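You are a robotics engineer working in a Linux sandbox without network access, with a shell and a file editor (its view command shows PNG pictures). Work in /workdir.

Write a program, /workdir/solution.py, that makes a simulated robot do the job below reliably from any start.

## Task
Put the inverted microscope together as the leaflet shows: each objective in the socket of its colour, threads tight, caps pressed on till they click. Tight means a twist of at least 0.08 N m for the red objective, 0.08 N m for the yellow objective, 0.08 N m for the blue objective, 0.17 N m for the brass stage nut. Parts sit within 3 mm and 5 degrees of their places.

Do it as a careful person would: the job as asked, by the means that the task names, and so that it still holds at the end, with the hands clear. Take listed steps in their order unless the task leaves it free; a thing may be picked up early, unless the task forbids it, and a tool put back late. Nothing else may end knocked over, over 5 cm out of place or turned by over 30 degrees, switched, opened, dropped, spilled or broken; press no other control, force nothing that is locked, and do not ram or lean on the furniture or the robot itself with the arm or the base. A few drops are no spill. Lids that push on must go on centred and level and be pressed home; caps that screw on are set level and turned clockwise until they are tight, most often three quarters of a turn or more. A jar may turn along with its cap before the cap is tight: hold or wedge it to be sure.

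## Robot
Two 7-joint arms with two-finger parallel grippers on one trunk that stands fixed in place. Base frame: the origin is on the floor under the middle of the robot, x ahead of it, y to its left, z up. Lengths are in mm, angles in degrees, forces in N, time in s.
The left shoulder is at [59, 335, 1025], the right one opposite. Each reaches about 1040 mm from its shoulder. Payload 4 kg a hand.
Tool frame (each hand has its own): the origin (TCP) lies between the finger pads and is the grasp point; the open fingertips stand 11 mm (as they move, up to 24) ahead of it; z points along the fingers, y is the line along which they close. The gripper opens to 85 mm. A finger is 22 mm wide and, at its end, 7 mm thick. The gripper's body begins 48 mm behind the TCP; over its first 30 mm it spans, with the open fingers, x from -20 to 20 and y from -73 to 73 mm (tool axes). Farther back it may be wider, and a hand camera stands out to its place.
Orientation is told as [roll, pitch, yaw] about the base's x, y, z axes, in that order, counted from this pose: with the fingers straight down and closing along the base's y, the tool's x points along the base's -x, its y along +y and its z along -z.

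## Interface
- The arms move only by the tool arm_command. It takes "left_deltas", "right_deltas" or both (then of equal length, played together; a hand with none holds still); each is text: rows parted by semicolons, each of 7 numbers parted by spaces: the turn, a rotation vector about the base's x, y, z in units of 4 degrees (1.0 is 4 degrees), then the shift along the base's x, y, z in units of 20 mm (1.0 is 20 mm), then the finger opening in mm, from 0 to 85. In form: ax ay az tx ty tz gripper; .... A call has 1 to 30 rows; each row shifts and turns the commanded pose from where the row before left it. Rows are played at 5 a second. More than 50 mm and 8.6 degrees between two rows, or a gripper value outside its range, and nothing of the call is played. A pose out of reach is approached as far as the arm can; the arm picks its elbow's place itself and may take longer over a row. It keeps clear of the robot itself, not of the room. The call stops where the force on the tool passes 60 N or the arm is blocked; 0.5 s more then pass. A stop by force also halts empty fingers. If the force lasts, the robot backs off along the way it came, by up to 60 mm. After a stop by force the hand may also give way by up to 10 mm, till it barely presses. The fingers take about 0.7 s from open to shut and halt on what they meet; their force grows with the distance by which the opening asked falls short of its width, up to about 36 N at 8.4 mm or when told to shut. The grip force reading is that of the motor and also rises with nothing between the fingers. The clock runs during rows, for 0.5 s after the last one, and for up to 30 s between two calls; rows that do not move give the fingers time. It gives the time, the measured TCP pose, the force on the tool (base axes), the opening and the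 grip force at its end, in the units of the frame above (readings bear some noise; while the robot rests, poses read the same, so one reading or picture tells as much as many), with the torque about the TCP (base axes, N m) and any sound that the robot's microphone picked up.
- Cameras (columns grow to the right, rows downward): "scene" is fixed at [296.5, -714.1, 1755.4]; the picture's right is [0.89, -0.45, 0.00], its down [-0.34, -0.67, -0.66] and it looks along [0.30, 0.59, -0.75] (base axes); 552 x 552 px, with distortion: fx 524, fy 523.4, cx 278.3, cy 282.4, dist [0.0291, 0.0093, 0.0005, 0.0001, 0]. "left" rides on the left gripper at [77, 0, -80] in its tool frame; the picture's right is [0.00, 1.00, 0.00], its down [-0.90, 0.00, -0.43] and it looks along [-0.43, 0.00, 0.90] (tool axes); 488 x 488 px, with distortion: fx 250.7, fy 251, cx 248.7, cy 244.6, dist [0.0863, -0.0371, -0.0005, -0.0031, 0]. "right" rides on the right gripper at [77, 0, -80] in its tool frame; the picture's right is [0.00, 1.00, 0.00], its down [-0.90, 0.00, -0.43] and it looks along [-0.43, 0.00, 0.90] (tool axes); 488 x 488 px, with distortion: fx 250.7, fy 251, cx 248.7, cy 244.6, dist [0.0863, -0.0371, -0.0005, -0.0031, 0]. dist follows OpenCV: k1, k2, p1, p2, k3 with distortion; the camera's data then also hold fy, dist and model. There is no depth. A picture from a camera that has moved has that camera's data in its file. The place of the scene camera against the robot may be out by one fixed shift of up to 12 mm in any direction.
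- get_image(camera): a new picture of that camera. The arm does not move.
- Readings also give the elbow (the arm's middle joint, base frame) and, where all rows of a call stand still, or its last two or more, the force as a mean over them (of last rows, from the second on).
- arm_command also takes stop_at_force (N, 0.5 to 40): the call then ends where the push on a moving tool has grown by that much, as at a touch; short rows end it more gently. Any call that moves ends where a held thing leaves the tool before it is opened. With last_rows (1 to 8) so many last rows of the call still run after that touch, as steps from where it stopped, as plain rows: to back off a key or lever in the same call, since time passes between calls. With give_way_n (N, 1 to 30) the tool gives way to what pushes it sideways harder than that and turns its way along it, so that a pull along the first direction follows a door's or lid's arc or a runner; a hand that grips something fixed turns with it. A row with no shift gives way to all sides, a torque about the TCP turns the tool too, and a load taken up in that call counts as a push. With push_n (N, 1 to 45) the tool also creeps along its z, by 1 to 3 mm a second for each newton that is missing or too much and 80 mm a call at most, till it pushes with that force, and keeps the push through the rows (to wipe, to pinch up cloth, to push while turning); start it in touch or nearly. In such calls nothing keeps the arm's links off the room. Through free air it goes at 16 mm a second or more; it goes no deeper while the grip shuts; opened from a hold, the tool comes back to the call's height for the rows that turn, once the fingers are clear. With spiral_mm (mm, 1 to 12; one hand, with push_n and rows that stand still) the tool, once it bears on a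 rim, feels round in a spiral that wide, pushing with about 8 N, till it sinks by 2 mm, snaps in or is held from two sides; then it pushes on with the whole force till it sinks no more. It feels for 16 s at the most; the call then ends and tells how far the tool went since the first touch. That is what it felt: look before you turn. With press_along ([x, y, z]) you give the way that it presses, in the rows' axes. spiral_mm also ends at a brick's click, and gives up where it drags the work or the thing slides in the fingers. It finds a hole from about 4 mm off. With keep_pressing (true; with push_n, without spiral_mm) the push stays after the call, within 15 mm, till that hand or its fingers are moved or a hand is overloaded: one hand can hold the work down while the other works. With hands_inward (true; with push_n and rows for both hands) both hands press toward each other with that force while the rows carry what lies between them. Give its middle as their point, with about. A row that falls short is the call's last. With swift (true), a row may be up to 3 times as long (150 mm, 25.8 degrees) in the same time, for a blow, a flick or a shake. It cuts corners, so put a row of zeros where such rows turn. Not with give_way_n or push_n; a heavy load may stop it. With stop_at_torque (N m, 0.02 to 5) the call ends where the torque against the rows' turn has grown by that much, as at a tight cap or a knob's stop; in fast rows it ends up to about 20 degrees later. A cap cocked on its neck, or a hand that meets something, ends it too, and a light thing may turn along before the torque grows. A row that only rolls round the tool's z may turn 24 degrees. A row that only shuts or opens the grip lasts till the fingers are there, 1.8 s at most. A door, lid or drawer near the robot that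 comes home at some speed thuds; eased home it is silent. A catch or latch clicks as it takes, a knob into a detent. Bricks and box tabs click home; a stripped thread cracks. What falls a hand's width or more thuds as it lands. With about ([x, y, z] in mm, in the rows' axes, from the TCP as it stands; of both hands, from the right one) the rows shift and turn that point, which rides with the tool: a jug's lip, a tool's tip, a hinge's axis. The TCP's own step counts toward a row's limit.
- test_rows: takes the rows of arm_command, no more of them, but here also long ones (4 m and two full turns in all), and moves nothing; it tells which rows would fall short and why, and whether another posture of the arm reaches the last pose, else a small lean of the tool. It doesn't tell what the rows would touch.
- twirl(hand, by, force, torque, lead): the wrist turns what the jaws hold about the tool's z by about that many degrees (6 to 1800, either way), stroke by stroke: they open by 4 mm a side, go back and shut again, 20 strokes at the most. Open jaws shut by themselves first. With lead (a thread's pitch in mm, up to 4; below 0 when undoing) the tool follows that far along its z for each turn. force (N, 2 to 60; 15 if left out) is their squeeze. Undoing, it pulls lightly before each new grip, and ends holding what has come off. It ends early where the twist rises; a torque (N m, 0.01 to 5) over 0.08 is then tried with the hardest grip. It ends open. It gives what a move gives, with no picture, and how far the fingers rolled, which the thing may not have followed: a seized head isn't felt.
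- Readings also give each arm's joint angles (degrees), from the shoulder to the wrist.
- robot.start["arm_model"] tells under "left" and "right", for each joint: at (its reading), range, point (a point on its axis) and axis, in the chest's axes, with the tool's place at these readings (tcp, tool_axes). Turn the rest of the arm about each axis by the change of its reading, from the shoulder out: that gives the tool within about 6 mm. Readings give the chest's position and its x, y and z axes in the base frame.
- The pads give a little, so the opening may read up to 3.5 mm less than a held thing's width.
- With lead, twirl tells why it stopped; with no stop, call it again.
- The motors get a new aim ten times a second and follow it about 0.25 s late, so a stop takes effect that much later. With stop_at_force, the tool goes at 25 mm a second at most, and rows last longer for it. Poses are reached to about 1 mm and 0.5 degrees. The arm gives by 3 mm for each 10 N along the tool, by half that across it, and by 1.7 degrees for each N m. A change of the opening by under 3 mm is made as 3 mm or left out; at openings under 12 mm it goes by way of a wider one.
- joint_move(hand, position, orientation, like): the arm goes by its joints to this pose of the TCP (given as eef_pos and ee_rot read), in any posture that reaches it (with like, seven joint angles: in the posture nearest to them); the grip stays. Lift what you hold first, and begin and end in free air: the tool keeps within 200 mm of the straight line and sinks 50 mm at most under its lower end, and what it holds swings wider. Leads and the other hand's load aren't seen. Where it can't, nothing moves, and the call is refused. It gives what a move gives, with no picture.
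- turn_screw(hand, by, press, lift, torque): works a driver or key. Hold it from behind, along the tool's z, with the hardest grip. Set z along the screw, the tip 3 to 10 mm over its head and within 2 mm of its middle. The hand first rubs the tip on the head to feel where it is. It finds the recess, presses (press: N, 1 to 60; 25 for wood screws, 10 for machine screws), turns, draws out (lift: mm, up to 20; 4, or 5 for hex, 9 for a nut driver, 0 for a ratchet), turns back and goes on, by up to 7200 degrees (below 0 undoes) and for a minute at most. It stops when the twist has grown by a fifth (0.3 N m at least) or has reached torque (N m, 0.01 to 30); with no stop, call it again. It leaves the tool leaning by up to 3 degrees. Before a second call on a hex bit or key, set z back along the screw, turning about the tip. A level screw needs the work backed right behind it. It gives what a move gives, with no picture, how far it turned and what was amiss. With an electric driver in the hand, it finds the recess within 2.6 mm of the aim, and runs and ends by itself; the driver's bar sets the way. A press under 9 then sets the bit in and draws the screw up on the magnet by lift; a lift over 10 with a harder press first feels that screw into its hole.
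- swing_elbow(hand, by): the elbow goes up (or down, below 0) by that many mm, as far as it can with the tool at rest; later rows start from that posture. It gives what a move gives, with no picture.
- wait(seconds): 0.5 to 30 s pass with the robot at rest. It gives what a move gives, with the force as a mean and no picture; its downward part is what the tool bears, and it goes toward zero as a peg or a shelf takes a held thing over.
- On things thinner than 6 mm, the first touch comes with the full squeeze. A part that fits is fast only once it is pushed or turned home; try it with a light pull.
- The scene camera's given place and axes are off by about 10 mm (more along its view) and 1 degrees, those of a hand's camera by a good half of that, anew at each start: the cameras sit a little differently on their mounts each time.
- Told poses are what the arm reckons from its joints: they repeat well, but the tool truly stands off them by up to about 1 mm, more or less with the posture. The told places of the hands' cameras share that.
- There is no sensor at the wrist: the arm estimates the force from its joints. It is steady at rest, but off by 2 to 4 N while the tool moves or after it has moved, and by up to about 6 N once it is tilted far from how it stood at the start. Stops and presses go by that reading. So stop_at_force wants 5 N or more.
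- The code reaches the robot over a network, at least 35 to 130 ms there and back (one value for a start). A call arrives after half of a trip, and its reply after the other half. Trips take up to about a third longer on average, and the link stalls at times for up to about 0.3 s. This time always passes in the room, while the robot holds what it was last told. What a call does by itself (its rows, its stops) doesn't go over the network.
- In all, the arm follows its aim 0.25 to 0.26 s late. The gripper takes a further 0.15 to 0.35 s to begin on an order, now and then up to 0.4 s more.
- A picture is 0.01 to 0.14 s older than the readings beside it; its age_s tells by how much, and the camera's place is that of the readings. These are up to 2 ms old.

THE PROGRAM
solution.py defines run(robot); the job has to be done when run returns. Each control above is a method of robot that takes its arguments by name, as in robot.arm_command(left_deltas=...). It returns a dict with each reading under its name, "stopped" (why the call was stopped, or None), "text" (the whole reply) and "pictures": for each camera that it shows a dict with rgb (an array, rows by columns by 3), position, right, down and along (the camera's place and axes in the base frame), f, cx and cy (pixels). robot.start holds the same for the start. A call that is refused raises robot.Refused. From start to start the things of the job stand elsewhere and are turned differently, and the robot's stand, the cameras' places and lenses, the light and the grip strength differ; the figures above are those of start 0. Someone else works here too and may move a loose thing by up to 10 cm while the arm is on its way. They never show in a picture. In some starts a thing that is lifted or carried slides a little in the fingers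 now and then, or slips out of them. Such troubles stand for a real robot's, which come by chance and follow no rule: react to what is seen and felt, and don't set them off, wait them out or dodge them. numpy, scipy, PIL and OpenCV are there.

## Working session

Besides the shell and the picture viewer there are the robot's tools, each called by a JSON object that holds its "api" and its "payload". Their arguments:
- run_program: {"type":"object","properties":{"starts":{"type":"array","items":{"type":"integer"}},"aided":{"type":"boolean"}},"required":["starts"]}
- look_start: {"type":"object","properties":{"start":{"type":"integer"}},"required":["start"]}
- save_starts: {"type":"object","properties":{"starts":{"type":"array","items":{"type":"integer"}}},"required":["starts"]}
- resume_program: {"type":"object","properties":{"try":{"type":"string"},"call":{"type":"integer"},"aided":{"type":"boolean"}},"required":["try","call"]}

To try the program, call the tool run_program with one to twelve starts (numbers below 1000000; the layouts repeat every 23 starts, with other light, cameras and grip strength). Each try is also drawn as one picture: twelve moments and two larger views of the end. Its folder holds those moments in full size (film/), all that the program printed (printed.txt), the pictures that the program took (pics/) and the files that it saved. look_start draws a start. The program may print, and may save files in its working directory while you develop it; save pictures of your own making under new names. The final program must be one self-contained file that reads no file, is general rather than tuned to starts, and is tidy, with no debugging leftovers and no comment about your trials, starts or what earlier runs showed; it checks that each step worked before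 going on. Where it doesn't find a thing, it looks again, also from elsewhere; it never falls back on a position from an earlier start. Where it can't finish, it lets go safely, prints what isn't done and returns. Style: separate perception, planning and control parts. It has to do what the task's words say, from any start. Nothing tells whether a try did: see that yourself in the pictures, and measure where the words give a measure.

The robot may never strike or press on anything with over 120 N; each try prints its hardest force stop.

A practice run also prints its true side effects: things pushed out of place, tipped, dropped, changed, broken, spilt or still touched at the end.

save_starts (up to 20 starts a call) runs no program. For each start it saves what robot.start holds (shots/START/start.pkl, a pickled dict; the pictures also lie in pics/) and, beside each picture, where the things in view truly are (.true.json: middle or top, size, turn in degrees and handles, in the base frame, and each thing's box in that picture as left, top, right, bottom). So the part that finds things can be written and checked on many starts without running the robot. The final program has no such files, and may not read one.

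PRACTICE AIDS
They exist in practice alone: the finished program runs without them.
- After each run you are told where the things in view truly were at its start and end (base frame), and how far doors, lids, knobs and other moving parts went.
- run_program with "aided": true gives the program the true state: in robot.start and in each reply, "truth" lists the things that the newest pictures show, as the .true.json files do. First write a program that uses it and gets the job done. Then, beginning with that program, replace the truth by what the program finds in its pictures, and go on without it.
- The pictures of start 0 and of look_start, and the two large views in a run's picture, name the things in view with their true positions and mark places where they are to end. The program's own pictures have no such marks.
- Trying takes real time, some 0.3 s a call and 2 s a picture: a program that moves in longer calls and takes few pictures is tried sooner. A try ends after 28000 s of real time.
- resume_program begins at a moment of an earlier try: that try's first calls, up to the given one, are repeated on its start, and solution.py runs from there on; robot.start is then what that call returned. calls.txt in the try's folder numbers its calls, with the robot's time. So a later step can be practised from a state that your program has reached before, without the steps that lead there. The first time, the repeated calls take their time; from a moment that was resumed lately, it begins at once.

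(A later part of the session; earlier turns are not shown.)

```bash
cd /workdir && cat src/2_perception.py
```

```text
# ======================================================================================
# Perception
# ======================================================================================

FLAT = (9, 9, 0.01, 0.01, 0.01, 9)        # how loosely a fit holds a thing that stands on a known level
SEEN = 0.55                               # share of its outline that a thing has to show
GLIMPSED = 0.33                           # and one that is expected at just that place
LIKELY = 0.38                             # the merit that a fallen part's pose has to reach
SURE = 0.58                               # and the one at which the search for it ends


class View:
    """One picture. `mount` corrects the camera's told pose and is shared by all its pictures."""

    def __init__(self, picture, mount, tool=None, opening=OPEN):
        self.mount, self.tool, self.opening = mount, tool, opening
        self.told = shift(picture["position"])
        axes = np.stack([picture["right"], picture["down"], picture["along"]], 1)
        self.told[:3, :3] = Rotation.from_matrix(axes).as_matrix()
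        self.focal = np.array([picture["f"], picture.get("fy", picture["f"])])
        self.centre = np.array([picture["cx"], picture["cy"]])
        self.distortion = picture.get("dist", np.zeros(5))
        self.rgb = picture["rgb"]
        self.free = np.zeros(self.rgb.shape[:2], np.uint8)
        self.free[4:-4, 4:-4] = 1
        if tool is not None:
            self.free[self.covered([PALM.at(tool), *(solid.at(tool) for solid, _ in finger_solids(opening))])] = 0

    @property
    def pose(self):
        return self.told @ twist(self.mount)

    def project(self, points):
        """Pixels of points; those far outside the field of view land far outside the picture."""
        local = apply(inv(self.pose), points)
        x, y = (local[:, :2] / np.maximum(local[:, 2:], 1e-3)).T
        k1, k2, p1, p2, k3 = self.distortion
        r2 = x * x + y * y
        gain = 1 + r2 * (k1 + r2 * (k2 + r2 * k3))
        bent = np.stack([x * gain + 2 * p1 * x * y + p2 * (r2 + 2 * x * x),
                         y * gain + 2 * p2 * x * y + p1 * (r2 + 2 * y * y)], 1)
        return np.where(r2[:, None] < 2.6, bent * self.focal + self.centre, -9999)

    def cells(self, points):
        """The rows and columns of points, drawn in to the picture's border."""
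        return tuple(np.clip(np.round(self.project(points)[:, ::-1]), 0, np.array(self.free.shape) - 1).astype(int).T)

    def shows(self, points):
        return self.free[self.cells(points)] > 0

    def covered(self, solids):
        """The pixels that solids take up, with a narrow margin."""
        mask = np.zeros_like(self.free)
        for solid in solids:
            corners = self.project(solid.surface(solid.half.max() / 3))
            corners = corners[np.abs(corners).max(1) < 2000]
            if len(corners):
                cv2.fillConvexPoly(mask, cv2.convexHull(corners.astype(np.int32)), 1)
        return cv2.dilate(mask, np.ones((5, 5), np.uint8)) > 0

    @lru_cache(maxsize=12)
    def channels(self):
        r, g, b = cv2.split(cv2.GaussianBlur(self.rgb.astype(np.float32), (0, 0), 0.7))
        light = 255 * ((r + g + b + 15) / 780) ** 0.75
        return {LIGHT: light, SHADE: light, RED: np.maximum(r - g - 2 * np.maximum(g - b, 0), 0),
                YELLOW: np.maximum(np.minimum(r, g) - b, 0), GREEN: np.maximum(g - np.maximum(r, b), 0),
                BLUE: np.maximum(b - r, -10)}

    def sample(self, channel, pixels):
        return np.sign(channel) * cv2.remap(self.channels()[abs(channel)], pixels.astype(np.float32), None,
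                                            cv2.INTER_CUBIC, borderMode=cv2.BORDER_REPLICATE)


def wall_outline(wall, channel, eye):
    """The two lines along which a cylinder is seen to end."""
    x, y, z = apply(inv(wall.pose), eye)
    (radius, half), count = wall.half[1:], 6 * (np.hypot(x, y) > 0.47 * z)
    angles = np.arctan2(y, x) + np.repeat([1, -1], count) * np.arccos(radius / max(np.hypot(x, y), radius))
    out = np.outer(np.cos(angles), X) + np.outer(np.sin(angles), Y)
    points = radius * out + np.outer(np.tile(np.linspace(-0.8, 0.8, count), 2), half * Z)
    return Edges(points, 0 * out + Z, out, np.full(2 * count, channel), np.full(2 * count, ANY)).at(wall.pose)


def visible_edges(kind, pose, view, screens=()):
    """The edges of a thing that a picture can show, given solids that may be in the way."""
    eye = view.pose[:3, 3]
    edges = join(kind.edges.at(pose), *(wall_outline(w.at(pose), channel, eye) for w, channel in kind.walls))
    sight = unit(edges.point - eye)
    away = (sight * edges.out).sum(1)
    shown = view.shows(edges.point) & np.choose(edges.side + 1, [away < -0.2, True, away > 0.02])
    middle = apply(pose, kind.middle)
    ray = middle + np.outer(np.arange(0, 201, 25), unit(eye - middle))
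    screens = [solid for solid in screens if solid.distance(ray).min() < kind.radius + kind.height]
    screens += [solid.at(pose) for solid in kind.solids if kind.opaque]
    if screens:
        steps = np.r_[2:30:3, 30:200:8]
        probes = (edges.point[:, None] - sight[:, None] * steps[:, None]).reshape(-1, 3)
        for solid in screens:
            shown &= solid.distance(probes).reshape(len(edges), -1).min(1) > -0.3
    return edges[shown]


def match_edges(edges, view, span):
    """Search across each edge. Gives the pixels found, the search directions and the contrasts."""
    pixels = view.project(edges.point)
    across = unit((view.project(edges.point + 0.1 * edges.along) - pixels)[:, ::-1] * [1, -1])
    across *= np.sign(((view.project(edges.point + 0.1 * edges.out) - pixels) * across).sum(1))[:, None]
    steps = np.arange(-span - 1, span + 1.01, 0.5)
    profile = np.zeros((len(edges), len(steps)))
    for channel in np.unique(edges.channel):
        own = edges.channel == channel
        profile[own] = view.sample(channel, pixels[own, None] + across[own, None] * steps[:, None])
    fall = profile[:, :-2] - profile[:, 2:]
    fall[edges.channel == SHADE] = np.abs(fall[edges.channel == SHADE])
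    before, here, after, steps = fall[:, :-2], fall[:, 1:-1], fall[:, 2:], steps[2:-2]
    peaks = np.where((here >= before) & (here > after), np.maximum(here, 0), 0)
    best = np.arange(len(edges)), (peaks * np.exp(-0.5 * (steps / span) ** 2)).argmax(1)
    fine = 0.25 * (before - after)[best] / np.minimum((before - 2 * here + after)[best], -1e-6)
    return pixels + across * (steps[best[1]] + np.clip(fine, -0.5, 0.5))[:, None], across, peaks[best]


def fit(kind, pose, views, slack, spans=(5, 3, 2, 2), screens=(), frame=None, mount_slack=()):
    """Move a pose until the model's edges lie on those of the pictures.

    `slack` tells how far each of its six freedoms may go, in the axes of `frame` (its own if left
    out). With `mount_slack`, the mount that the views share is fitted along with it.
    """
    frame = pose if frame is None else frame
    stiffness = 1 / np.array([*slack, *mount_slack]) ** 2
    first_mount = views[0].mount.copy()

    def adopt(values):
        if mount_slack:
            views[0].mount[:] = first_mount + values[6:]
        return about(frame, twist(values[:6])) @ pose

    def misses(values, matches):
        moved = adopt(values)
        return np.concatenate([((view.project(apply(moved, points)) - found) * across).sum(1)
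                               for view, points, found, across, _ in matches])

    state = np.zeros(len(stiffness))
    for span in spans:
        now, matches = adopt(state), []
        for view in views:
            edges = visible_edges(kind, now, view, screens)
            matches.append((view, apply(inv(now), edges.point), *match_edges(edges, view, span)))
        trust = np.clip((np.concatenate([m[-1] for m in matches]) - 2) / 8, 0, 1)
        miss = misses(state, matches)
        slope = np.stack([misses(state + 0.01 * e, matches) - miss for e in np.eye(len(state))], 1) / 0.01
        step = np.zeros(len(state))
        for scale in np.geomspace(span, max(0.7, span / 4), 8):
            weight = trust / (1 + ((miss + slope @ step) / scale) ** 2) ** 2
            step = -np.linalg.solve(slope.T @ (slope * weight[:, None]) + np.diag(stiffness),
                                    slope.T @ (weight * miss) + stiffness * state)
        state += step
    return adopt(state)


def evidence(kind, pose, views, screens, span):
    """From 0 to 1, how clearly each edge shows that the pictures can show; and the channels of these edges."""
    shares, channels = [], []
    for view in views:
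        edges = visible_edges(kind, pose, view, screens)
        pixels = np.clip(np.round(1.6 * view.focal[0] / norm(view.pose[:3, 3] - pose[:3, 3])) / 2, 1, span)
        shares.append(np.clip((match_edges(edges, view, pixels)[2] - 1.5) / 5, 0, 1))
        channels.append(abs(edges.channel))
    return np.concatenate(shares), np.concatenate(channels)


def support(kind, pose, views, screens=(), span=2):
    """The share of a thing's outline that the pictures bear out; NaN if they cannot show it."""
    shares, channels = evidence(kind, pose, views, screens, span)
    if len(shares) < 12:
        return np.nan
    by_channel = [shares[channels == c].mean() for c in np.unique(channels) if (channels == c).sum() > 8]
    return (shares.mean() + min([shares.mean(), *by_channel])) / 2


class Chart:
    """The contrast of several pictures, laid out on level planes over a patch of the bench."""

    def __init__(self, views, frame, half, cell=1.5):
        self.views, self.frame, self.cell = views, frame, cell
        self.grid = np.stack(np.meshgrid(*(np.arange(-h, h, cell) for h in half)), -1)
        self.shape = self.grid.shape[:2]
        self.planes = {}

    def points(self, z):
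        return apply(self.frame, np.c_[self.grid.reshape(-1, 2), np.full(np.prod(self.shape), z)])

    def plane(self, z, channel, side):
        """How a channel falls along x and y at a height, as far as edges on that side could cause it."""
        if (z, channel, side) not in self.planes:
            points, total, count = self.points(z), np.zeros((*self.shape, 2)), np.zeros(self.shape)
            for view in self.views:
                shown = view.shows(points).reshape(self.shape)
                level = view.sample(channel, view.project(points).reshape(*self.shape, 2))
                fall = -np.stack(np.gradient(cv2.GaussianBlur(level, (0, 0), 0.7))[::-1], -1)
                sight = self.grid - apply(inv(self.frame), view.pose[:3, 3])[:2]
                counted = shown & (side * (sight * fall).sum(2) >= 0)
                total += fall * (counted / (norm(fall, axis=2) + 6))[..., None]
                count += shown
            self.planes[z, channel, side] = (total / (count[..., None] + 0.3)).astype(np.float32)
        return self.planes[z, channel, side]

    def votes(self, edges):
        """For each cell, how well the edges would match if their origin stood over it."""
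        cells = np.round(edges.point[:, :2] / self.cell).astype(int)
        half = np.abs(cells).max()
        keys = np.c_[np.round(edges.point[:, 2]), edges.channel, edges.side].astype(int)
        votes = np.zeros(self.shape, np.float32)
        for key in np.unique(keys, axis=0):
            own = (keys == key).all(1)
            for axis in (0, 1) if own.sum() >= 12 else ():
                kernel = np.zeros((2 * half + 1,) * 2, np.float32)
                np.add.at(kernel, (cells[own, 1] + half, cells[own, 0] + half), edges.out[own, axis])
                votes += cv2.filter2D(self.plane(*key)[..., axis], -1, kernel, borderType=cv2.BORDER_CONSTANT)
        return votes

    def find(self, kind, screens=(), count=6):
        """Likely poses of a part that stands as it is kept, as (support, pose), best first.

        `screens` are the solids of other things: it is neither inside nor seen through them.
        """
        headings = np.arange(0, 360 / kind.symmetry, 4) if kind.symmetry else [0]
        stances = [shift(0, 0, kind.level) @ turn(heading * Z) @ turn(-kind.sag * Y) for heading in headings]
        votes = np.array([self.votes(kind.edges.at(stance)) for stance in stances])
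        best, middles, found = votes.max(0), self.points(kind.level + kind.height / 2), []
        for solid in screens:
            best[solid.distance(middles).reshape(self.shape) < 6] = -np.inf
        for _ in range(count):
            row, column = np.unravel_index(best.argmax(), self.shape)
            best[norm(self.grid - self.grid[row, column], axis=2) < 15] = -np.inf
            pose = self.frame @ shift(*self.grid[row, column], 0) @ stances[votes[:, row, column].argmax()]
            pose = fit(kind, pose, self.views, FLAT, (4, 2, 2))
            found.append((np.nan_to_num(support(kind, pose, self.views, screens)), pose))
        return sorted(found, key=lambda f: -f[0])


@lru_cache(maxsize=None)
def all_round(kind):
    """A part with the outlines of all its solids, as it may show them after a fall."""
    edges = []
    for solid in kind.solids:
        x, y, z = solid.half
        if solid.round:
            own = [circle(x, end, SHADE) for end in (z, -z)]
        else:
            own = [rectangle(0, x, y, end, SHADE) for end in (z, -z)]
            own += [line((i, j, -z), (i, j, z), unit(np.array([i, j, 0])), SHADE) for i in (x, -x) for j in (y, -y)]
        edges.append(join(*own).at(solid.pose))
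    return replace(kind, edges=join(*edges), walls=[(solid, SHADE) for solid in kind.solids if solid.round],
                   opaque=True)


def unspun(kind, pose):
    """A round part's pose turned about its own axis until its y axis is level."""
    return pose if kind.symmetry else pose @ turn(bearing(pose[2]) * Z)


def settled(kind, pose, solids):
    """A pose set onto the side and the ground that the part all but rests on; None if it must be propped up."""
    pose = unspun(kind, pose)
    sole = min(kind.soles, key=lambda sole: angle(sole, -pose[2, :3]))
    if angle(sole, -pose[2, :3]) > 7:
        return None
    middle = apply(pose, kind.middle)
    foot = middle - norm(sole) * Z
    above = min(gap(foot[None], 0, solids, foot[2] - BENCH), foot[2] - BENCH - kind.level * (tilt(pose) < 9), key=abs)
    return shift(0, 0, -above * (abs(above) < 3.3)) @ about(shift(middle), tip_onto(pose[:3, :3] @ sole, -Z)) @ pose


class Search:
    """Looks for a part in any pose, by laying its painted skin over the blotches of several pictures."""

    def __init__(self, kind, views, known):
        self.kind, self.views, self.known = kind, views, known
        self.random = np.random.default_rng(0)
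        self.paints, self.paint_of = np.unique(kind.skin[1], return_inverse=True)
        self.girth = np.median(np.ptp(kind.hull, axis=0))
        self.likeness = [np.stack([self.looks_like(view, paint) for paint in self.paints]) for view in views]

    def scale(self, view):
        """Pixels for each mm on the bench."""
        return view.focal[0] / (view.pose[2, 3] - BENCH)

    def showing(self, pose):
        """The pictures that have some of the part in them; one at least."""
        return [view for view in self.views if view.shows(apply(pose, self.kind.skin[0][::20])).any()] or self.views[:1]

    def looks_like(self, view, paint):
        """From 1 to -1, whether each pixel has a paint; neither where it is hidden or a known thing explains it."""
        if paint == SHADE:
            return 0.5 * view.free
        light = view.channels()[LIGHT]
        hues = {hue: np.clip(7.5 * view.channels()[hue] / light - 2.4, -1, 1) for hue in (RED, YELLOW, GREEN, BLUE)}
        if paint in hues:
            likeness = hues[paint]
        else:
            patch = np.ones((int(1.6 * self.girth * self.scale(view)),) * 2, np.uint8)
            ground = cv2.morphologyEx(cv2.GaussianBlur(light, (0, 0), 3), cv2.MORPH_OPEN, patch)
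            ground = np.maximum(ground, np.quantile(light[view.free > 0], 0.35))
            likeness = np.clip(10 * np.log(light / ground) - 3, -1, 1) * int(paint)
            likeness = np.minimum(likeness, -np.max([*hues.values()], 0) if paint == LIGHT else 0.5)
        explained = view.covered([solid for solid in self.known if solid.paint == paint])
        return np.minimum(likeness, ~explained) * view.free

    def seeds(self, points, near, count):
        """Those of some points, rather near a given one, at which the pictures agree on the part's main paint."""
        main, total, shown = np.bincount(self.paint_of, np.clip(self.kind.skin[1] % SHADE, 0.1, 2) ** 2).argmax(), -1, 1
        thickness = max(np.median(solid.half) for solid in self.kind.solids)
        for view, likeness in zip(self.views, self.likeness):
            cells = view.cells(points)
            total = total + cv2.GaussianBlur(likeness[main], (0, 0), thickness * self.scale(view) / 2)[cells] * view.free[cells]
            shown = shown + view.free[cells]
        total = total / shown - norm((points - near)[:, :2], axis=1) / 700
        for _ in range(count):
            seed = points[total.argmax()]
            total[norm(points[:, :2] - seed[:2], axis=1) < self.girth] = -np.inf
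            yield seed

    def overlap(self, middles, turns):
        """For each of many poses, how well the skin that faces the cameras lies on its paints."""
        points, _, showing = self.kind.skin
        points = ((points - self.kind.middle) @ turns.inv().as_matrix() + middles[:, None]).reshape(-1, 3)
        paints, agreed, weights = np.tile(self.paint_of, len(middles)), 0, 0.05

        def seen_from(directions):
            return showing.T[(turns.inv().apply(directions) @ SIGHTS.T).argmax(1)].ravel()

        lit = np.where(self.paints[paints] == LIGHT, 0.1 + 1.8 * seen_from(Z), 1)
        for view, likeness in zip(self.views, self.likeness):
            if view.shows(middles).any():
                cells = view.cells(points)
                facing = lit * seen_from(view.pose[:3, 3] - middles)
                agreed = agreed + facing * likeness[(paints, *cells)]
                weights = weights + facing * (0.3 + 0.7 * view.free[cells])
        agreed, weights, heights = (np.broadcast_to(a, len(points)).reshape(len(middles), -1)
                                    for a in (agreed, weights, points[:, 2]))
        return agreed.sum(1) / weights.sum(1) - np.maximum(BENCH - 2 - heights.min(1), 0) / 30

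    def climb(self, middles, turns, count, freedoms):
        """The poses that overlap best of many, each then bettered by ever smaller random steps."""
        kept = np.argsort(-self.overlap(middles, turns))[:count]
        for step in np.geomspace(0.2, 0.02, 10):
            kept = np.repeat(kept, 16)
            steps = self.random.normal(0, step, (len(kept), 6)) * np.outer(np.arange(len(kept)) % 16 > 0, freedoms)
            middles = middles[kept] + steps[:, :3] * self.girth / 3
            turns = Rotation.from_rotvec(steps[:, 3:]) * turns[kept]
            kept = np.arange(count) * 16 + self.overlap(middles, turns).reshape(count, 16).argmax(1)
        return [shift(middles[i]) @ turn(turns[i].as_rotvec(degrees=True)) @ shift(-self.kind.middle) for i in kept]

    def guesses(self, seed):
        """Likely poses near a seed: turned any way, on each of the part's soles, and so on the bench itself."""
        middles = seed + self.random.normal(0, self.random.uniform(0, self.girth / 3, (1500, 1)), (1500, 3))
        yield from self.climb(middles, Rotation.random(len(middles), self.random), 8, np.ones(6))
        for sole in self.kind.soles:
            turns = (Rotation.from_rotvec(self.random.uniform(0, 2 * np.pi, (400, 1)) * Z)
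                     * Rotation.from_matrix(self.kind.resting(sole)[:3, :3]))
            yield from self.climb(middles[:400], turns, 1, np.ones(6))
            yield from self.climb(middles[:400] * (X + Y) + (BENCH + norm(sole)) * Z, turns, 3, (1, 1, 0, 0, 0, 1))

    def merit(self, pose):
        """How well paints, outlines and marks bear out a pose, less something if it floats or is inside a thing."""
        kind, model, hull = self.kind, all_round(self.kind), apply(pose, self.kind.hull)
        overlap = self.overlap(apply(pose, [kind.middle]), Rotation.from_matrix([pose[:3, :3]]))[0]
        views = self.showing(pose)
        outline = evidence(model, pose, views, self.known, 1.5)[0]
        marks = sum((evidence(replace(model, edges=mark, walls=()), pose, views, self.known, 1.5)[0] - 0.5).sum()
                    / len(mark) / np.sqrt(len(kind.marks)) for mark in kind.marks) / len(views)
        height = hull[:, 2].min() - BENCH
        amiss = (max(-height - 1, 0) + max(gap(hull, 0, self.known, height) - 4, 0)
                 - gap(apply(pose, [kind.middle]), -4, self.known, 0))
        return 0.35 * overlap + 0.65 * outline.sum() / (len(outline) + 20) + 0.25 * marks - min(amiss / 30, 0.3)

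    def refined(self, pose):
        """A guess fitted to the outlines, freely and as it would rest, as (merit, pose) pairs."""
        model, middle, views = all_round(self.kind), shift(self.kind.middle), self.showing(pose)
        free = fit(model, pose, views, (3, 3, 3, 9, 9, 9), (6, 4, 2, 2), frame=pose @ middle)
        for guess in (pose, free):
            guess = settled(self.kind, guess, self.known)
            if guess is not None:
                guess = fit(model, guess, views, FLAT, (4, 2, 2), frame=shift((guess @ middle)[:3, 3]))
                yield self.merit(guess), guess
        yield self.merit(free) - (0.05 if guess is None else 0.12), free

    def best(self, seed, like):
        """The likeliest pose near a seed, as (merit, pose). In doubt it lies the same way round as the pose `like`."""
        kind, habit = self.kind, 0.2 if self.kind.two_faced else 0.02
        guesses = shift(seed - apply(like, kind.middle)) @ like, *self.guesses(seed)
        one_way = max((pair for pose in guesses for pair in self.refined(pose)), key=lambda pair: pair[0])
        other_way = max(self.refined(kind.flipped(one_way[1])), key=lambda pair: pair[0])
        merit, pose = max(one_way, other_way, key=lambda pair: pair[0] + habit * pair[1][:3, 2] @ like[:3, 2])
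        return merit, unspun(kind, pose)


def spot_base(view, middle, half):
    """The pose of the microscope's base as one picture has it, or None. The turret's rings give it away."""
    chart = Chart([view], shift(*middle, BENCH), half, 2.5)
    headings = np.arange(-90, 90, 6)
    rings = BASE.edges[BASE.edges.channel > LIGHT]
    votes = np.array([np.min([chart.votes(rings[rings.channel == colour].at(turn(heading * Z)))
                              for colour in OBJECTIVES], 0) for heading in headings])
    heading, row, column = np.unravel_index(votes.argmax(), votes.shape)
    pose = chart.frame @ shift(*chart.grid[row, column], 0) @ turn(headings[heading] * Z)
    turret = pose @ shift(0, 0, 76)
    pose = fit(replace(BASE, edges=rings), pose, [view], (9, 9, 3, 0.1, 0.1, 9), (4, 3, 2), frame=turret)
    pose = fit(BASE, pose, [view], (9, 9, 3, 0.5, 0.5, 9), (5, 3, 2, 2), frame=turret)
    return pose if support(BASE, pose, [view]) > SEEN else None


def spot_easel(views, base):
    """The pose of the leaflet's easel, found by its bright lower edge; as near as it may stand if that is unclear."""
    chart = Chart(views, base @ EASEL_AT @ shift(100, 0, 0), (220, 200), 2.5)
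    edge, headings, row = line(-200 * Y, 200 * Y, -X, LIGHT, count=100), np.arange(-30, 31), chart.shape[0] // 2
    votes = np.array([chart.votes(edge.at(turn(heading * Z)))[row] for heading in headings])
    heading, column = np.unravel_index(votes.argmax(), votes.shape)
    note("easel", votes.max(), chart.grid[row, column], headings[heading])
    if votes.max() < 0.3 * len(edge):
        return base @ EASEL_AT
    return chart.frame @ shift(*chart.grid[row, column], 0) @ turn(headings[heading] * Z)


def fit_mount(views, sightings):
    """Set the mount of a hand's camera so that its sightings of the base agree. Gives the base's pose."""
    marks, mount = BASE.edges.point[::8], views[0].mount
    seen = [view.project(apply(pose, marks)) for view, pose in zip(views, sightings)]

    def misses(values):
        mount[:] = values[:6]
        points = apply(shift(*values[6:8], BENCH) @ turn(values[8] * Z), marks)
        return np.concatenate([np.clip(view.project(points) - pixels, -99, 99).ravel()
                               for view, pixels in zip(views, seen)] + [mount / 5])

    start = np.r_[mount, sightings[0][:2, 3], bearing(sightings[0][:, 0])]
    values = least_squares(misses, start, loss="soft_l1").x
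    mount[:] = values[:6]
    pose = shift(*values[6:8], BENCH) @ turn(values[8] * Z)
    return fit(BASE, pose, views, (9, 9, 0.1, 0.01, 0.01, 9), (3, 2, 2), mount_slack=(9, 9, 9, 2, 2, 2))


def squeezed(kind, held, opening):
    """A part as it looks between the pads: before any background, and oval if it is soft."""
    across, grip, squeeze = held[1, :3], kind.grips[0], np.eye(4)
    squeeze[:3, :3] -= np.outer(across, across) * np.clip(grip.width - opening, 0, grip.give) / grip.width
    edges = kind.edges.at(squeeze)
    return replace(kind, edges=replace(edges, channel=np.where(abs(edges.channel) == LIGHT, SHADE, edges.channel)))


def along_pads(motion):
    """What remains of a motion in the tool's frame when the pads keep a part centred and square."""
    offset, rotation = difference(np.eye(4), motion)
    return shift(offset * [1, 0, 1]) @ turn(rotation * Y)


def track_in_hand(kind, held, before, after):
    """A part's pose in the hand in a later picture, given its pose there in an earlier one.

    A slide is believed only where it explains the picture clearly better than no slide does.
    """
    slack, pads = (0.5, 1, 1.5, 0.3, 3, 0.3), shift(0, 0, 10)

    def refit(view, start):
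        model = squeezed(kind, held, view.opening)
        return inv(view.tool) @ fit(model, view.tool @ start, [view], slack, (3, 2, 2), frame=view.tool @ pads)

    def share(pose):
        return np.nan_to_num(support(squeezed(kind, held, after.opening), after.tool @ pose, [after], span=1))

    then = refit(before, held)
    now = max((refit(after, shift(x, 0, z) @ then) for x in (0, -2, 2) for z in (0, -2, 2, 4, 7)),
              key=lambda pose: share(pose) - 0.04 * norm((pose - then)[:3, 3] * [2, 1, 1]))
    slide = along_pads(now @ inv(then))
    note("in hand", share(then), share(now), *difference(held, slide @ held))
    return slide @ held if share(now) > max(SEEN, share(then) + 0.25) else held
```

```bash
cd /workdir && cat src/3_planning.py src/4_control.py
```

```text
# ======================================================================================
# Planning
# ======================================================================================

REACH = 720            # how far a wrist is sent from its shoulder
TUCK = 290             # and how near, seen from above
SPARE = 20             # how far a wrist keeps from its limits where there is a choice
SPIN_STEP = 10         # between the grasps that are tried around a round part
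LEANS = range(5, 75, 5)
DRAW = 45              # how far the fingers draw back to be clear of what they held
NO_LOAD = np.zeros((0, 3))
BERTH = 15             # the room that a route leaves to each thing, unless it begins or ends nearer to it
HOVER = 8              # the gap between a part and its partner before it is lowered


def wrap(degrees):
    return (degrees + 180) % 360 - 180


def pointing(heading, lean):
    """Tool axes: fingers down, camera toward the heading, fingertips leaned the same way."""
    return turn(heading * Z) @ turn(-lean * Y) @ turn(180 * X)


def wrist(tool):
    return tool[:3, 3] - HAND * tool[:3, 2]


def elbow(side, tool):
    reach = wrist(tool) - SHOULDERS[side]
    along = (UPPER_ARM ** 2 - FOREARM ** 2 + reach @ reach) / (2 * norm(reach))
    up = unit(Z - unit(reach) * unit(reach)[2])
    return SHOULDERS[side] + unit(reach) * along + up * np.sqrt(max(UPPER_ARM ** 2 - along ** 2, 0))


def wrist_angles(side, tool):
    """How far the wrist is bent, how far downward, and how far the hand is rolled from its easiest way round."""
    forearm = wrist(tool) - elbow(side, tool)
    below = np.cross(np.cross(Z, wrist(tool) - SHOULDERS[side]), forearm)
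    return (angle(forearm, tool[:3, 2]), 90 - angle(below, tool[:3, 2]),
            angle(np.cross(tool[:3, 2], forearm), tool[:3, 1]))


def reachable(side, tool, spare=0):
    """Whether an arm takes this pose with its elbow up and its wrist within its limits, with degrees to spare."""
    reach = wrist(tool) - SHOULDERS[side]
    if norm(reach) > REACH + 1 or norm(reach[:2]) < TUCK - 1:
        return False
    bend, dip, roll = wrist_angles(side, tool)
    return dip > spare - 5 and (bend < 25 or (bend < 112 and roll < 160 - spare))


def within_reach(side, tool):
    """The pose shifted level, toward the shoulder or away from it, until the wrist can be there."""
    reach = wrist(tool) - SHOULDERS[side]
    out = np.clip(norm(reach[:2]), TUCK, np.sqrt(max(REACH ** 2 - reach[2] ** 2, 1)))
    return shift(*(unit(reach[:2]) * out - reach[:2]), 0) @ tool


def limb(side, tool, opening, load=NO_LOAD):
    """Points on the forearm, the hand and its load (given in the tool's frame), and their berths."""
    points, berths = hand_points(round(opening))
    forearm = np.linspace(wrist(tool), elbow(side, tool), 8)
    return (np.vstack([apply(tool, np.vstack([points, load])), forearm]),
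            np.r_[berths, np.zeros(len(load)), np.full(8, 65)])


def clearance(side, tool, opening, solids):
    return gap(*limb(side, tool, opening), solids)


def sweep(side, a, b):
    """Poses from a to b. The hand turns the way that keeps its camera off the shoulder's side."""
    tilts, headings = [], []
    for tool in (a, b):
        tilt, outward = tip_onto(-Z, tool[:3, 2]), bearing(wrist(tool) - SHOULDERS[side])
        tilts.append(difference(np.eye(4), tilt)[1])
        headings.append(outward + wrap(bearing((inv(tilt) @ tool)[:3, 0]) - outward))
    turning = np.hypot(headings[1] - headings[0], norm(tilts[1] - tilts[0]))
    count = int(max(norm(b[:3, 3] - a[:3, 3]) / 30, turning / 7)) + 1
    steps = zip(*(np.linspace(*ends, count + 1)[1:] for ends in ((a[:3, 3], b[:3, 3]), tilts, headings)))
    return [shift(position) @ turn(tilt) @ pointing(heading, 0) for position, tilt, heading in steps]


def route(side, start, goal, opening, solids, load):
    """Poses that lead up, across and down at the lowest clear height, or an empty hand straight; or None."""
    ends = [limb(side, end, opening, load) for end in (start, goal)]
    wanted = [min(gap(*end, [solid], BERTH + 2) for end in ends) - 2 for solid in solids]

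    def clear(pose):
        body = limb(side, pose, opening, load)
        return all(gap(*body, [solid], room) == room for solid, room in zip(solids, wanted))

    low, high = sorted([start[2, 3], goal[2, 3]])
    straight = [] if len(load) else [(low, 0)]
    for level, retreat in [*straight, *itertools.product(np.arange(high, high + 300, 35), (0, 90, 180))]:
        corners = [start, goal]
        if level > low:
            back = [-retreat * unit((end[:3, 3] - SHOULDERS[side]) * [1, 1, 0]) for end in corners]
            corners[1:1] = [within_reach(side, shift(b + (level - end[2, 3]) * Z) @ end)
                            for b, end in zip(back, corners)]
        poses = [pose if reachable(side, pose) else within_reach(side, pose)
                 for a, b in zip(corners, corners[1:]) for pose in sweep(side, a, b)][:-1]
        if all(map(clear, poses)):
            return poses + [goal]
    return None


def viewpoint(side, target, distance, solids, heading=0, lean=25):
    """A tool pose whose camera faces a point from about that far, leaned as far as reach demands."""
    outward = bearing(target - SHOULDERS[side])
    for stretch, more in itertools.product((1, 0.8, 1.3), range(0, 50, 5)):
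        axes = pointing(outward, lean + more) @ turn(-heading * Z)
        tool = shift(target - apply(axes @ CAMERA, np.array([0, -0.15, 1]) * distance * stretch)) @ axes
        tool = tool if norm((wrist(tool) - SHOULDERS[side])[:2]) > TUCK else within_reach(side, tool)
        if reachable(side, tool, SPARE) and clearance(side, tool, OPEN, solids) > 20:
            return tool
    return None


def grasp(grip, heading, lean):
    """The tool's pose in a part's frame. The pads' lowest corners come down to the grip's low end."""
    slope, rise = max(np.tan(np.radians(lean)), 1e-6), (grip.high - grip.low) / 2
    inset = (min(rise / slope, 2 * PAD * np.hypot(1, slope) - rise * slope) - rise * slope) / 2
    return (shift(grip.x, 0, grip.low) @ turn(heading * Z) @ shift(-inset, 0, 0)
            @ pointing(0, lean) @ shift(PAD, 0, -fingertip(grip.width)))


def raised(tool, part_pose, height):
    """A tool pose shifted along a part's axis."""
    return shift(height * part_pose[:3, 2]) @ tool


def lifted(tool, part):
    """A tool pose shifted as far as a part has to rise before it is carried."""
    return shift(part.kind.lift * part.up) @ tool


def sidestep(part, solids):
    """The least shift that takes a loose part out from under whatever overhangs it."""
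    skin = np.vstack([solid.surface(6) for solid in part.solids])
    column = np.vstack([skin + height * Z for height in np.linspace(2, part.kind.lift, 6)])
    steps = [np.zeros(3), *(step for radius in (8, 16, 30, 50) for step in circle(radius, 2, 0, count=8).point)]
    return next((step for step in steps if part.engaged or gap(column + step, 0, solids) > 1), steps[0])


def standoff(side, tool, part):
    """Where the hand waits and looks: clear of a part and drawn back along the fingers."""
    return within_reach(side, lifted(tool, part) @ shift(0, 0, -35))


@dataclass
class Hold:
    """A way to have a part in the hand."""
    side: str
    grip: Grip
    grasp: np.ndarray        # the tool's pose in the part's frame
    cost: float
    stroke: float = 0        # how far the hand can turn the part clockwise from here


def on_top(kind, hold):
    """The tool's pose in a part's frame with the axes of a hold, and the fingertips' edge on the top's middle."""
    axes = shift(-hold.grasp[:3, 3]) @ hold.grasp
    return shift(0, 0, kind.height) @ axes @ shift(PAD, 0, -fingertip(kind.rim))


def grasps(kind, grip, lean):
    """The grasps on a part, keyed by heading and by the spin that leaves the part looking the same."""
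    spins = range(0, 360, 360 // kind.symmetry if kind.symmetry else SPIN_STEP)
    skin = np.vstack([hand_points(round(opening))[0] for opening in (grip.wide, grip.loose)])
    return {(heading, spin): turn(spin * Z) @ grasp(grip, heading, lean) for heading in grip.headings
            if grip.through or gap(apply(grasp(grip, heading, lean), skin), 0, kind.solids) > 1 for spin in spins}


def holds(side, pose, grip, options, lift, opening, solids):
    """Those grasps on a part at a pose that the arm reaches, also when shifted by `lift`, with room to spare."""
    found = {}
    for key, option in options.items():
        tool = pose @ option
        if reachable(side, tool) and reachable(side, shift(lift) @ tool):
            room = min(clearance(side, shift(lift * share) @ tool, opening, solids) for share in (0, 0.5))
            sideways = abs(wrap(bearing(tool[:3, 0]) - bearing(pose[:3, 3] - SHOULDERS[side])))
            stiff = max(15 - wrist_angles(side, tool)[1], 0)
            if room > 1:
                found[key] = Hold(side, grip, option, 60 / min(room, 15) + sideways / 25 + stiff)
    return found


def with_strokes(found):
    """Rate holds by how far they can turn on through the neighbouring ones."""
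    for (heading, spin), hold in found.items():
        while hold.stroke < 120 and (heading, (spin - hold.stroke - SPIN_STEP) % 360) in found:
            hold.stroke += SPIN_STEP
    return {key: replace(hold, cost=hold.cost + 1500 / hold.stroke)
            for key, hold in found.items() if hold.stroke >= 30}


def plan_transfer(part, solids):
    """The cheapest pair of matching holds, at the part's pose and at its place; or None."""
    kind, engaged, least, best = part.kind, part.engaged, np.inf, None
    for (rank, grip), lean, side in itertools.product(enumerate(kind.grips), LEANS, SHOULDERS):
        effort = 20 * rank + abs(lean - 8)
        if lean > grip.lean or effort + 8 > least:
            continue
        options = grasps(kind, grip, lean)
        places = holds(side, part.place, grip, options, (kind.entry + HOVER) * part.place[:3, 2], grip.loose, solids)
        if kind.fastening == "screw":
            places = with_strokes(places)
        picks = holds(side, part.pose, grip, options, kind.lift * part.up, grip.wide, solids) if places else {}
        for (a, pick), (b, place) in itertools.product(picks.items(), places.items()):
            swing = angle((part.pose @ pick.grasp)[:3, 1], (part.place @ place.grasp)[:3, 1])
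            cost = effort + pick.cost + place.cost + swing / 30
            if (a == b if engaged else a[0] == b[0]) and cost < least:
                least, best = cost, (pick, place)
    return best


def pad_places(kind, width, frame):
    """Where in a frame the tool may stand so that both pads bear on a part, and how weak each such grasp is."""
    steps = np.arange(-39, 40, 1.5)
    cells = np.stack(np.meshgrid(steps, 0, steps, indexing="ij"), -1).reshape(-1, 3)

    def inside(y):
        return np.min([solid.distance(apply(frame, cells + y * Y)) for solid in kind.solids], 0) < 0

    def under_pad(weights, size):
        return cv2.boxFilter(1.0 * weights.reshape(len(steps), -1), -1, size, normalize=False,
                             borderType=cv2.BORDER_CONSTANT).ravel()

    bear = inside(width / 2 - 0.6) & inside(0.6 - width / 2)
    area, lever = under_pad(bear, (17, 11)), under_pad(bear * norm(apply(frame, cells) - kind.middle, axis=1), (17, 11))
    firm = (area > 9.5) & (under_pad(inside(width / 2 + 1) | inside(-width / 2 - 1), (23, 17)) < 0.5)
    return cells[firm] + (14.5 - fingertip(width)) * Z, (400 + 20 * lever[firm] / area[firm]) / area[firm]


@lru_cache(maxsize=1)
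def jaw_frames(kind):
    """All tool axes whose jaws close across a solid of a part, as (width, frame, places in it, their weakness)."""
    found = []
    for solid in kind.solids:
        lines = [(tip_onto(Y, s * axis + 1e-6), 2 * half) for axis, half in zip(np.eye(3), solid.half) for s in (1, -1)]
        if solid.round:
            lines = [(turn(spin * Z), 2 * solid.half[0]) for spin in range(0, 360, 30)]
        for (axes, width), pitch in itertools.product(lines, range(0, 360, 6)):
            frame = solid.pose @ axes @ turn(pitch * Y)
            if width < 65:
                found.append((width, frame, *pad_places(kind, width, frame)))
    return [entry for entry in found if len(entry[2])]


def headroom(kind, width, frame, places, sole):
    """How far the hand, at each of some places in a frame, is off the ground while a part rests on a sole."""
    points, berths = hand_points(round(width))
    return (norm(sole) - (apply(frame, places) - kind.middle) @ unit(sole)
            - (points @ (unit(sole) @ frame[:3, :3]) + berths).max())


def pinches(kind, pose, soles):
    """Grasps on a part as it lies, each with a sole that it can be set down on; the firmest first."""
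    down, found = -pose[2, :3], []
    ground = down * ((kind.hull - kind.middle) @ down).max()
    for width, frame, places, costs in jaw_frames(kind):
        room = headroom(kind, width, frame, places, ground)
        for sole in soles if room.max() > 2 else ():
            free = headroom(kind, width, frame, places, sole) > 2
            slant = max(angle(frame[:3, 2], way) / 10 + 12 * abs(frame[:3, 1] @ unit(way)) for way in (ground, sole))
            for best in {np.where(free & (room > margin), costs, np.inf).argmin() for margin in (2, 8)}:
                if free[best] and room[best] > 2:
                    found.append((costs[best] + slant, replace(kind.grips[0], width=width), frame @ shift(places[best]), sole))
    return sorted(found, key=lambda pinch: pinch[0])


def can_grasp(hold, part, solids):
    """Whether a hand can slide into a hold along its fingers, and lift the part from there."""
    tool = part.pose @ hold.grasp
    way = [tool @ shift(0, 0, -back) for back in (0, DRAW / 2, DRAW)]
    return (all(reachable(hold.side, pose, SPARE) for pose in (*way, lifted(tool, part)))
            and all(clearance(hold.side, pose, hold.grip.wide, part.solids + solids) > 2 for pose in way)
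            and clearance(hold.side, lifted(tool, part), hold.grip.width, solids) > 2)


def shifts(part, soles, spots, solids):
    """Ways to take a part as it lies and set it down on one of some soles, as (hold, goal); the best first."""
    kind, known = part.kind, set()
    for (cost, grip, option, sole), side in itertools.product(pinches(kind, part.pose, soles), SHOULDERS):
        hold, rest = Hold(side, grip, option, cost), kind.resting(sole)
        if not can_grasp(hold, part, solids):
            continue
        heading = bearing((rest @ option)[:3, 1]) + 90
        goals = [shift(spot) @ turn((bearing(spot - SHOULDERS[side]) + aside - heading) * Z) @ rest
                 for spot in spots for aside in (60, -60, 90, -90, 30, -30, 120, -120, 0)]
        for goal in [part.home, *goals] if kind.stand and tilt(rest) < 1 else goals:
            key = (*np.round(goal[:3, 3] / 60), *np.round(goal[:3, 2] * 1.4), *np.round(unit(sole) * kind.symmetry))
            if key not in known and can_grasp(hold, replace(part, pose=goal), solids) and (
                    goal is part.home or gap(apply(goal, kind.hull), 0, solids) > 5):
                known.add(key)
                yield hold, goal


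def plan_righting(part, spots, solids):
    """The next shift that brings a part nearer to standing where it can be taken to its place; or None."""
    def last(pose):
        moves = shifts(replace(part, pose=pose), part.kind.footings, spots, solids)
        return next((move for move in itertools.islice(moves, 60)
                     if plan_transfer(replace(part, pose=move[1]), solids)), None)

    def halfway():
        moves = sorted(itertools.islice(shifts(part, part.kind.soles, spots, solids), 150),
                       key=lambda move: round(tilt(move[1]) / 90))
        return next((move for move in moves[:30] if last(move[1])), moves[0] if moves else None)

    return last(part.pose) or halfway()


# ======================================================================================
# Control
# ======================================================================================

LEVEL_TOOL = np.diag([-1.0, 1, -1])        # the tool's axes where its angles read zero
PITCH = 1                                  # of all threads
TIGHT = 0.23                               # N m; a good margin over the tightest that is asked for
STIFFNESS = 1.25                           # N for each mm that the aim lies beyond a rigid thing
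PECKS = [(0, 0)] + [point[:2] for r, count in ((1.2, 6), (2.4, 10)) for point in circle(r, 0, 0, count=count).point]


class Setback(Exception):
    """A step went wrong in a way that another attempt may mend."""


class NoWay(Setback):
    """A hand cannot get to a pose, though it has met nothing."""


class Arm:
    """One arm with its gripper and camera. `aim` follows the pose that the robot was last told."""

    def __init__(self, robot, side):
        self.robot, self.side = robot, side
        self.reading = robot.start
        self.aim, self.opening = self.pose, OPEN
        self.mount = np.zeros(6)
        self.clicks = 0

    def read(self, name):
        return np.array(self.reading[f"{self.side}_{name}"], float)

    @property
    def pose(self):
        pose = shift(self.read("eef_pos"))
        pose[:3, :3] = Rotation.from_euler("xyz", self.read("ee_rot"), degrees=True).as_matrix() @ LEVEL_TOOL
        return pose

    @property
    def width(self):
        return float(self.read("gripper_width"))

    @property
    def twisted(self):
        """Whether the arm has left the posture that the planning counts on."""
        joints = self.read("joint angles")
        return joints[1] < -20 or abs(joints[2]) > 90 or abs(joints[4]) > 110 or joints[5] < -10

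    def call(self, control, **arguments):
        try:
            self.reading = control(**arguments)
        except self.robot.Refused as refusal:
            self.aim = self.pose
            raise Setback(f"the robot refused a move: {refusal}") from refusal
        self.clicks += any(sound in str(self.reading.get("heard")) for sound in ("snap", "click"))

    def look(self):
        picture = self.robot.get_image(camera=self.side)["pictures"][self.side]
        return View(picture, self.mount, self.pose, self.width)

    def play(self, steps, **options):
        """Go through steps, each a pose or an opening of the jaws. Tells whether the arm was stopped."""
        rows, path = [], [self.aim]
        for step in steps:
            pose, self.opening = (self.aim, step) if np.isscalar(step) else (step, self.opening)
            offset, rotation = difference(self.aim, pose)
            count = int(max(norm(offset) / 48, norm(rotation) / 8.4)) + 1
            numbers = [*(rotation / count / 4), *(offset / count / 20), self.opening]
            rows += [" ".join(f"{number:.4f}" for number in numbers)] * count
            path += between(self.aim, pose, np.linspace(0.1, 1, 10))
            self.aim = pose
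        for first in range(0, len(rows), 30):
            options[f"{self.side}_deltas"] = ";".join(rows[first:first + 30])
            self.call(self.robot.arm_command, **options)
            if self.reading["stopped"] or "push_n" in options:
                marks = apply(self.pose, 50 * np.eye(3))
                on_path = min(path, key=lambda pose: norm(apply(pose, 50 * np.eye(3)) - marks))
                self.aim = on_path if "row's line" in self.reading["text"] else self.pose
                break
        return bool(self.reading["stopped"])

    def move(self, poses):
        """Go through free air and come to rest."""
        if self.play([*poses, poses[-1]]):
            raise Setback(f"the {self.side} arm was stopped: {self.reading['stopped']}")
        offset, rotation = difference(self.aim, self.pose)
        self.aim, = between(self.aim, self.pose, [1 if norm(offset) > 1.5 or norm(rotation) > 1 else 0.25])
        if norm(offset) > 12 or norm(rotation) > 5:
            raise NoWay(f"the {self.side} arm fell short of its aim")

    def line(self, goal, step):
        """Poses on the straight way to a goal."""
        count = int(norm(goal[:3, 3] - self.aim[:3, 3]) / step) + 1
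        return between(self.aim, goal, np.arange(1, count + 1) / count)

    def settle(self, goal, held):
        """Bring a frame that rides on the tool to a pose, and again until it stands well on that pose's z axis."""
        tool = goal @ inv(held)
        self.move(self.line(tool, 15))
        for _ in range(4):
            offset, rotation = difference(self.pose @ held, goal)
            if norm(np.cross(offset, goal[:3, 2])) < 0.45 and norm(rotation) < 0.5:
                break
            self.move([raised(tool, goal, 2), tool])

    def touch(self, goal, step, force):
        """Go straight toward a pose until the tool meets that force. Tells whether it did."""
        return self.play(self.line(goal, step), stop_at_force=force)

    def jaws(self, opening):
        self.play([opening])

    def holds(self, grip):
        return grip.fits(self.width) and self.read("finger_force") > 1.2

    def regrip(self, poses, grip):
        if self.play([grip.loose, *poses, poses[-1], grip.shut]):
            raise Setback(f"the {self.side} arm was stopped: {self.reading['stopped']}")

    def feel_for_hole(self, direction, force):
        self.play([self.aim] * 2, push_n=force, spiral_mm=4, press_along=direction.tolist())

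    def unwind(self, goal):
        """Go to a pose by the joints, into the posture that the planning counts on."""
        angles = Rotation.from_matrix(goal[:3, :3] @ LEVEL_TOOL).as_euler("xyz", degrees=True)
        self.call(self.robot.joint_move, hand=self.side, position=goal[:3, 3].tolist(),
                  orientation=angles.tolist(), like=[0, 5, 0, 70, 0, 80, 0])
        self.aim = self.pose


def insert(arm, goal, held, entry, travel):
    """Lower a held part along its axis until it bears on its seat or on the start of its fastening.

    Where it lands on the rim, a short part is slid round until it drops in. A long one would only
    tilt in the fingers, so it is lifted and tried again a little to the side.
    """
    axis, short = goal[:3, 2], norm(held[:3, 3]) < 100

    def proud():
        return (arm.pose @ held - goal)[:3, 3] @ axis - travel

    for aside in PECKS[::3] if short else PECKS:
        arm.settle(goal @ shift(*aside, entry + 4), held)
        arm.touch(goal @ shift(*aside, travel - 12) @ inv(held), 2.5, 6)
        note("insert", proud(), (inv(goal) @ arm.pose @ held)[:2, 3])
        if proud() > 2 and (short or proud() < entry - 5):
            arm.feel_for_hole(-axis, 12)
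            note("after spiral", proud(), (inv(goal) @ arm.pose @ held)[:2, 3])
        if proud() < -7:
            raise Setback("it met nothing where its seat should be")
        if proud() < 3:
            return
    raise Setback("it does not go in")


def screw_down(arm, frame, travel, hold):
    """Turn a held part clockwise about a frame's z axis, stroke by stroke, until it is tight.

    The torque reading is rough, so the thread counts as tight only once it has stopped several
    strokes in a row at their start.
    """
    start, turned, refusals = arm.pose, 0, 0

    def arc(first, last):
        return [about(frame, shift(0, 0, -min((turned + a) / 360 * PITCH, travel)) @ turn(-a * Z)) @ start
                for a in np.linspace(first, last, int(abs(last - first) / 8.3) + 2)[1:]]

    while turned < 360 * (travel / PITCH + 3):
        bearing_down = shift(-2 * frame[:3, 2] * (turned == 0))
        stopped = arm.play([bearing_down @ pose for pose in arc(0, hold.stroke)], stop_at_torque=TIGHT)
        done = max(-difference(start, arm.pose)[1] @ frame[:3, 2], 0.1)
        refusals = (refusals + 1 if done < 40 else 1) if stopped else 0
        note("stroke", turned, done) if refusals > 1 else 0
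        if refusals >= (3 if turned > 330 * travel / PITCH else 6):
            return
        turned += done
        arm.regrip(arc(done, 0), hold.grip)
        if not arm.holds(hold.grip):
            raise Setback("it got away from the fingers")
    raise Setback("its thread does not get tight")


def press(arm, axis, limit, depth):
    """Push against an axis, up to a force or a depth, until there is a click. Tells whether there was.

    Under load the arm strays to the side, so each step also steers it back.
    """
    start, bias, clicks = arm.pose, arm.read("ft_force"), arm.clicks
    for _ in range(14):
        force, moved = arm.read("ft_force"), (arm.pose - start)[:3, 3]
        missing = limit - force @ axis
        if arm.clicks > clicks or missing < 2.5 or -moved @ axis > depth:
            break
        back = 0.8 * np.cross(axis, np.cross(axis, moved - (force - bias) / STIFFNESS))
        arm.play(arm.line(shift(back - min(missing, 6) / STIFFNESS * axis) @ arm.aim, 2.5))
    note("press", (arm.pose - start)[:3, 3] @ axis, arm.read("ft_force") @ axis, arm.clicks > clicks)
    arm.play(arm.line(arm.pose, 10))
    return arm.clicks > clicks


def press_on_top(arm, pose, tool):
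    """Press a cap with the fingertips, `tool` being the hand's pose on it. Tells whether it clicked."""
    axis, home, clicks = pose[:3, 2], pose @ tool, arm.clicks
    arm.settle(pose @ shift(0, 0, 7), inv(tool))
    arm.touch(raised(home, pose, -10), 2.5, 6)
    note("top", (arm.pose - home)[:3, 3] @ axis)
    if arm.clicks == clicks and (arm.pose - home)[:3, 3] @ axis > -3.5:
        press(arm, axis, 54, 8)
    arm.play(arm.line(raised(home, pose, 8), 8))
    return arm.clicks > clicks
```

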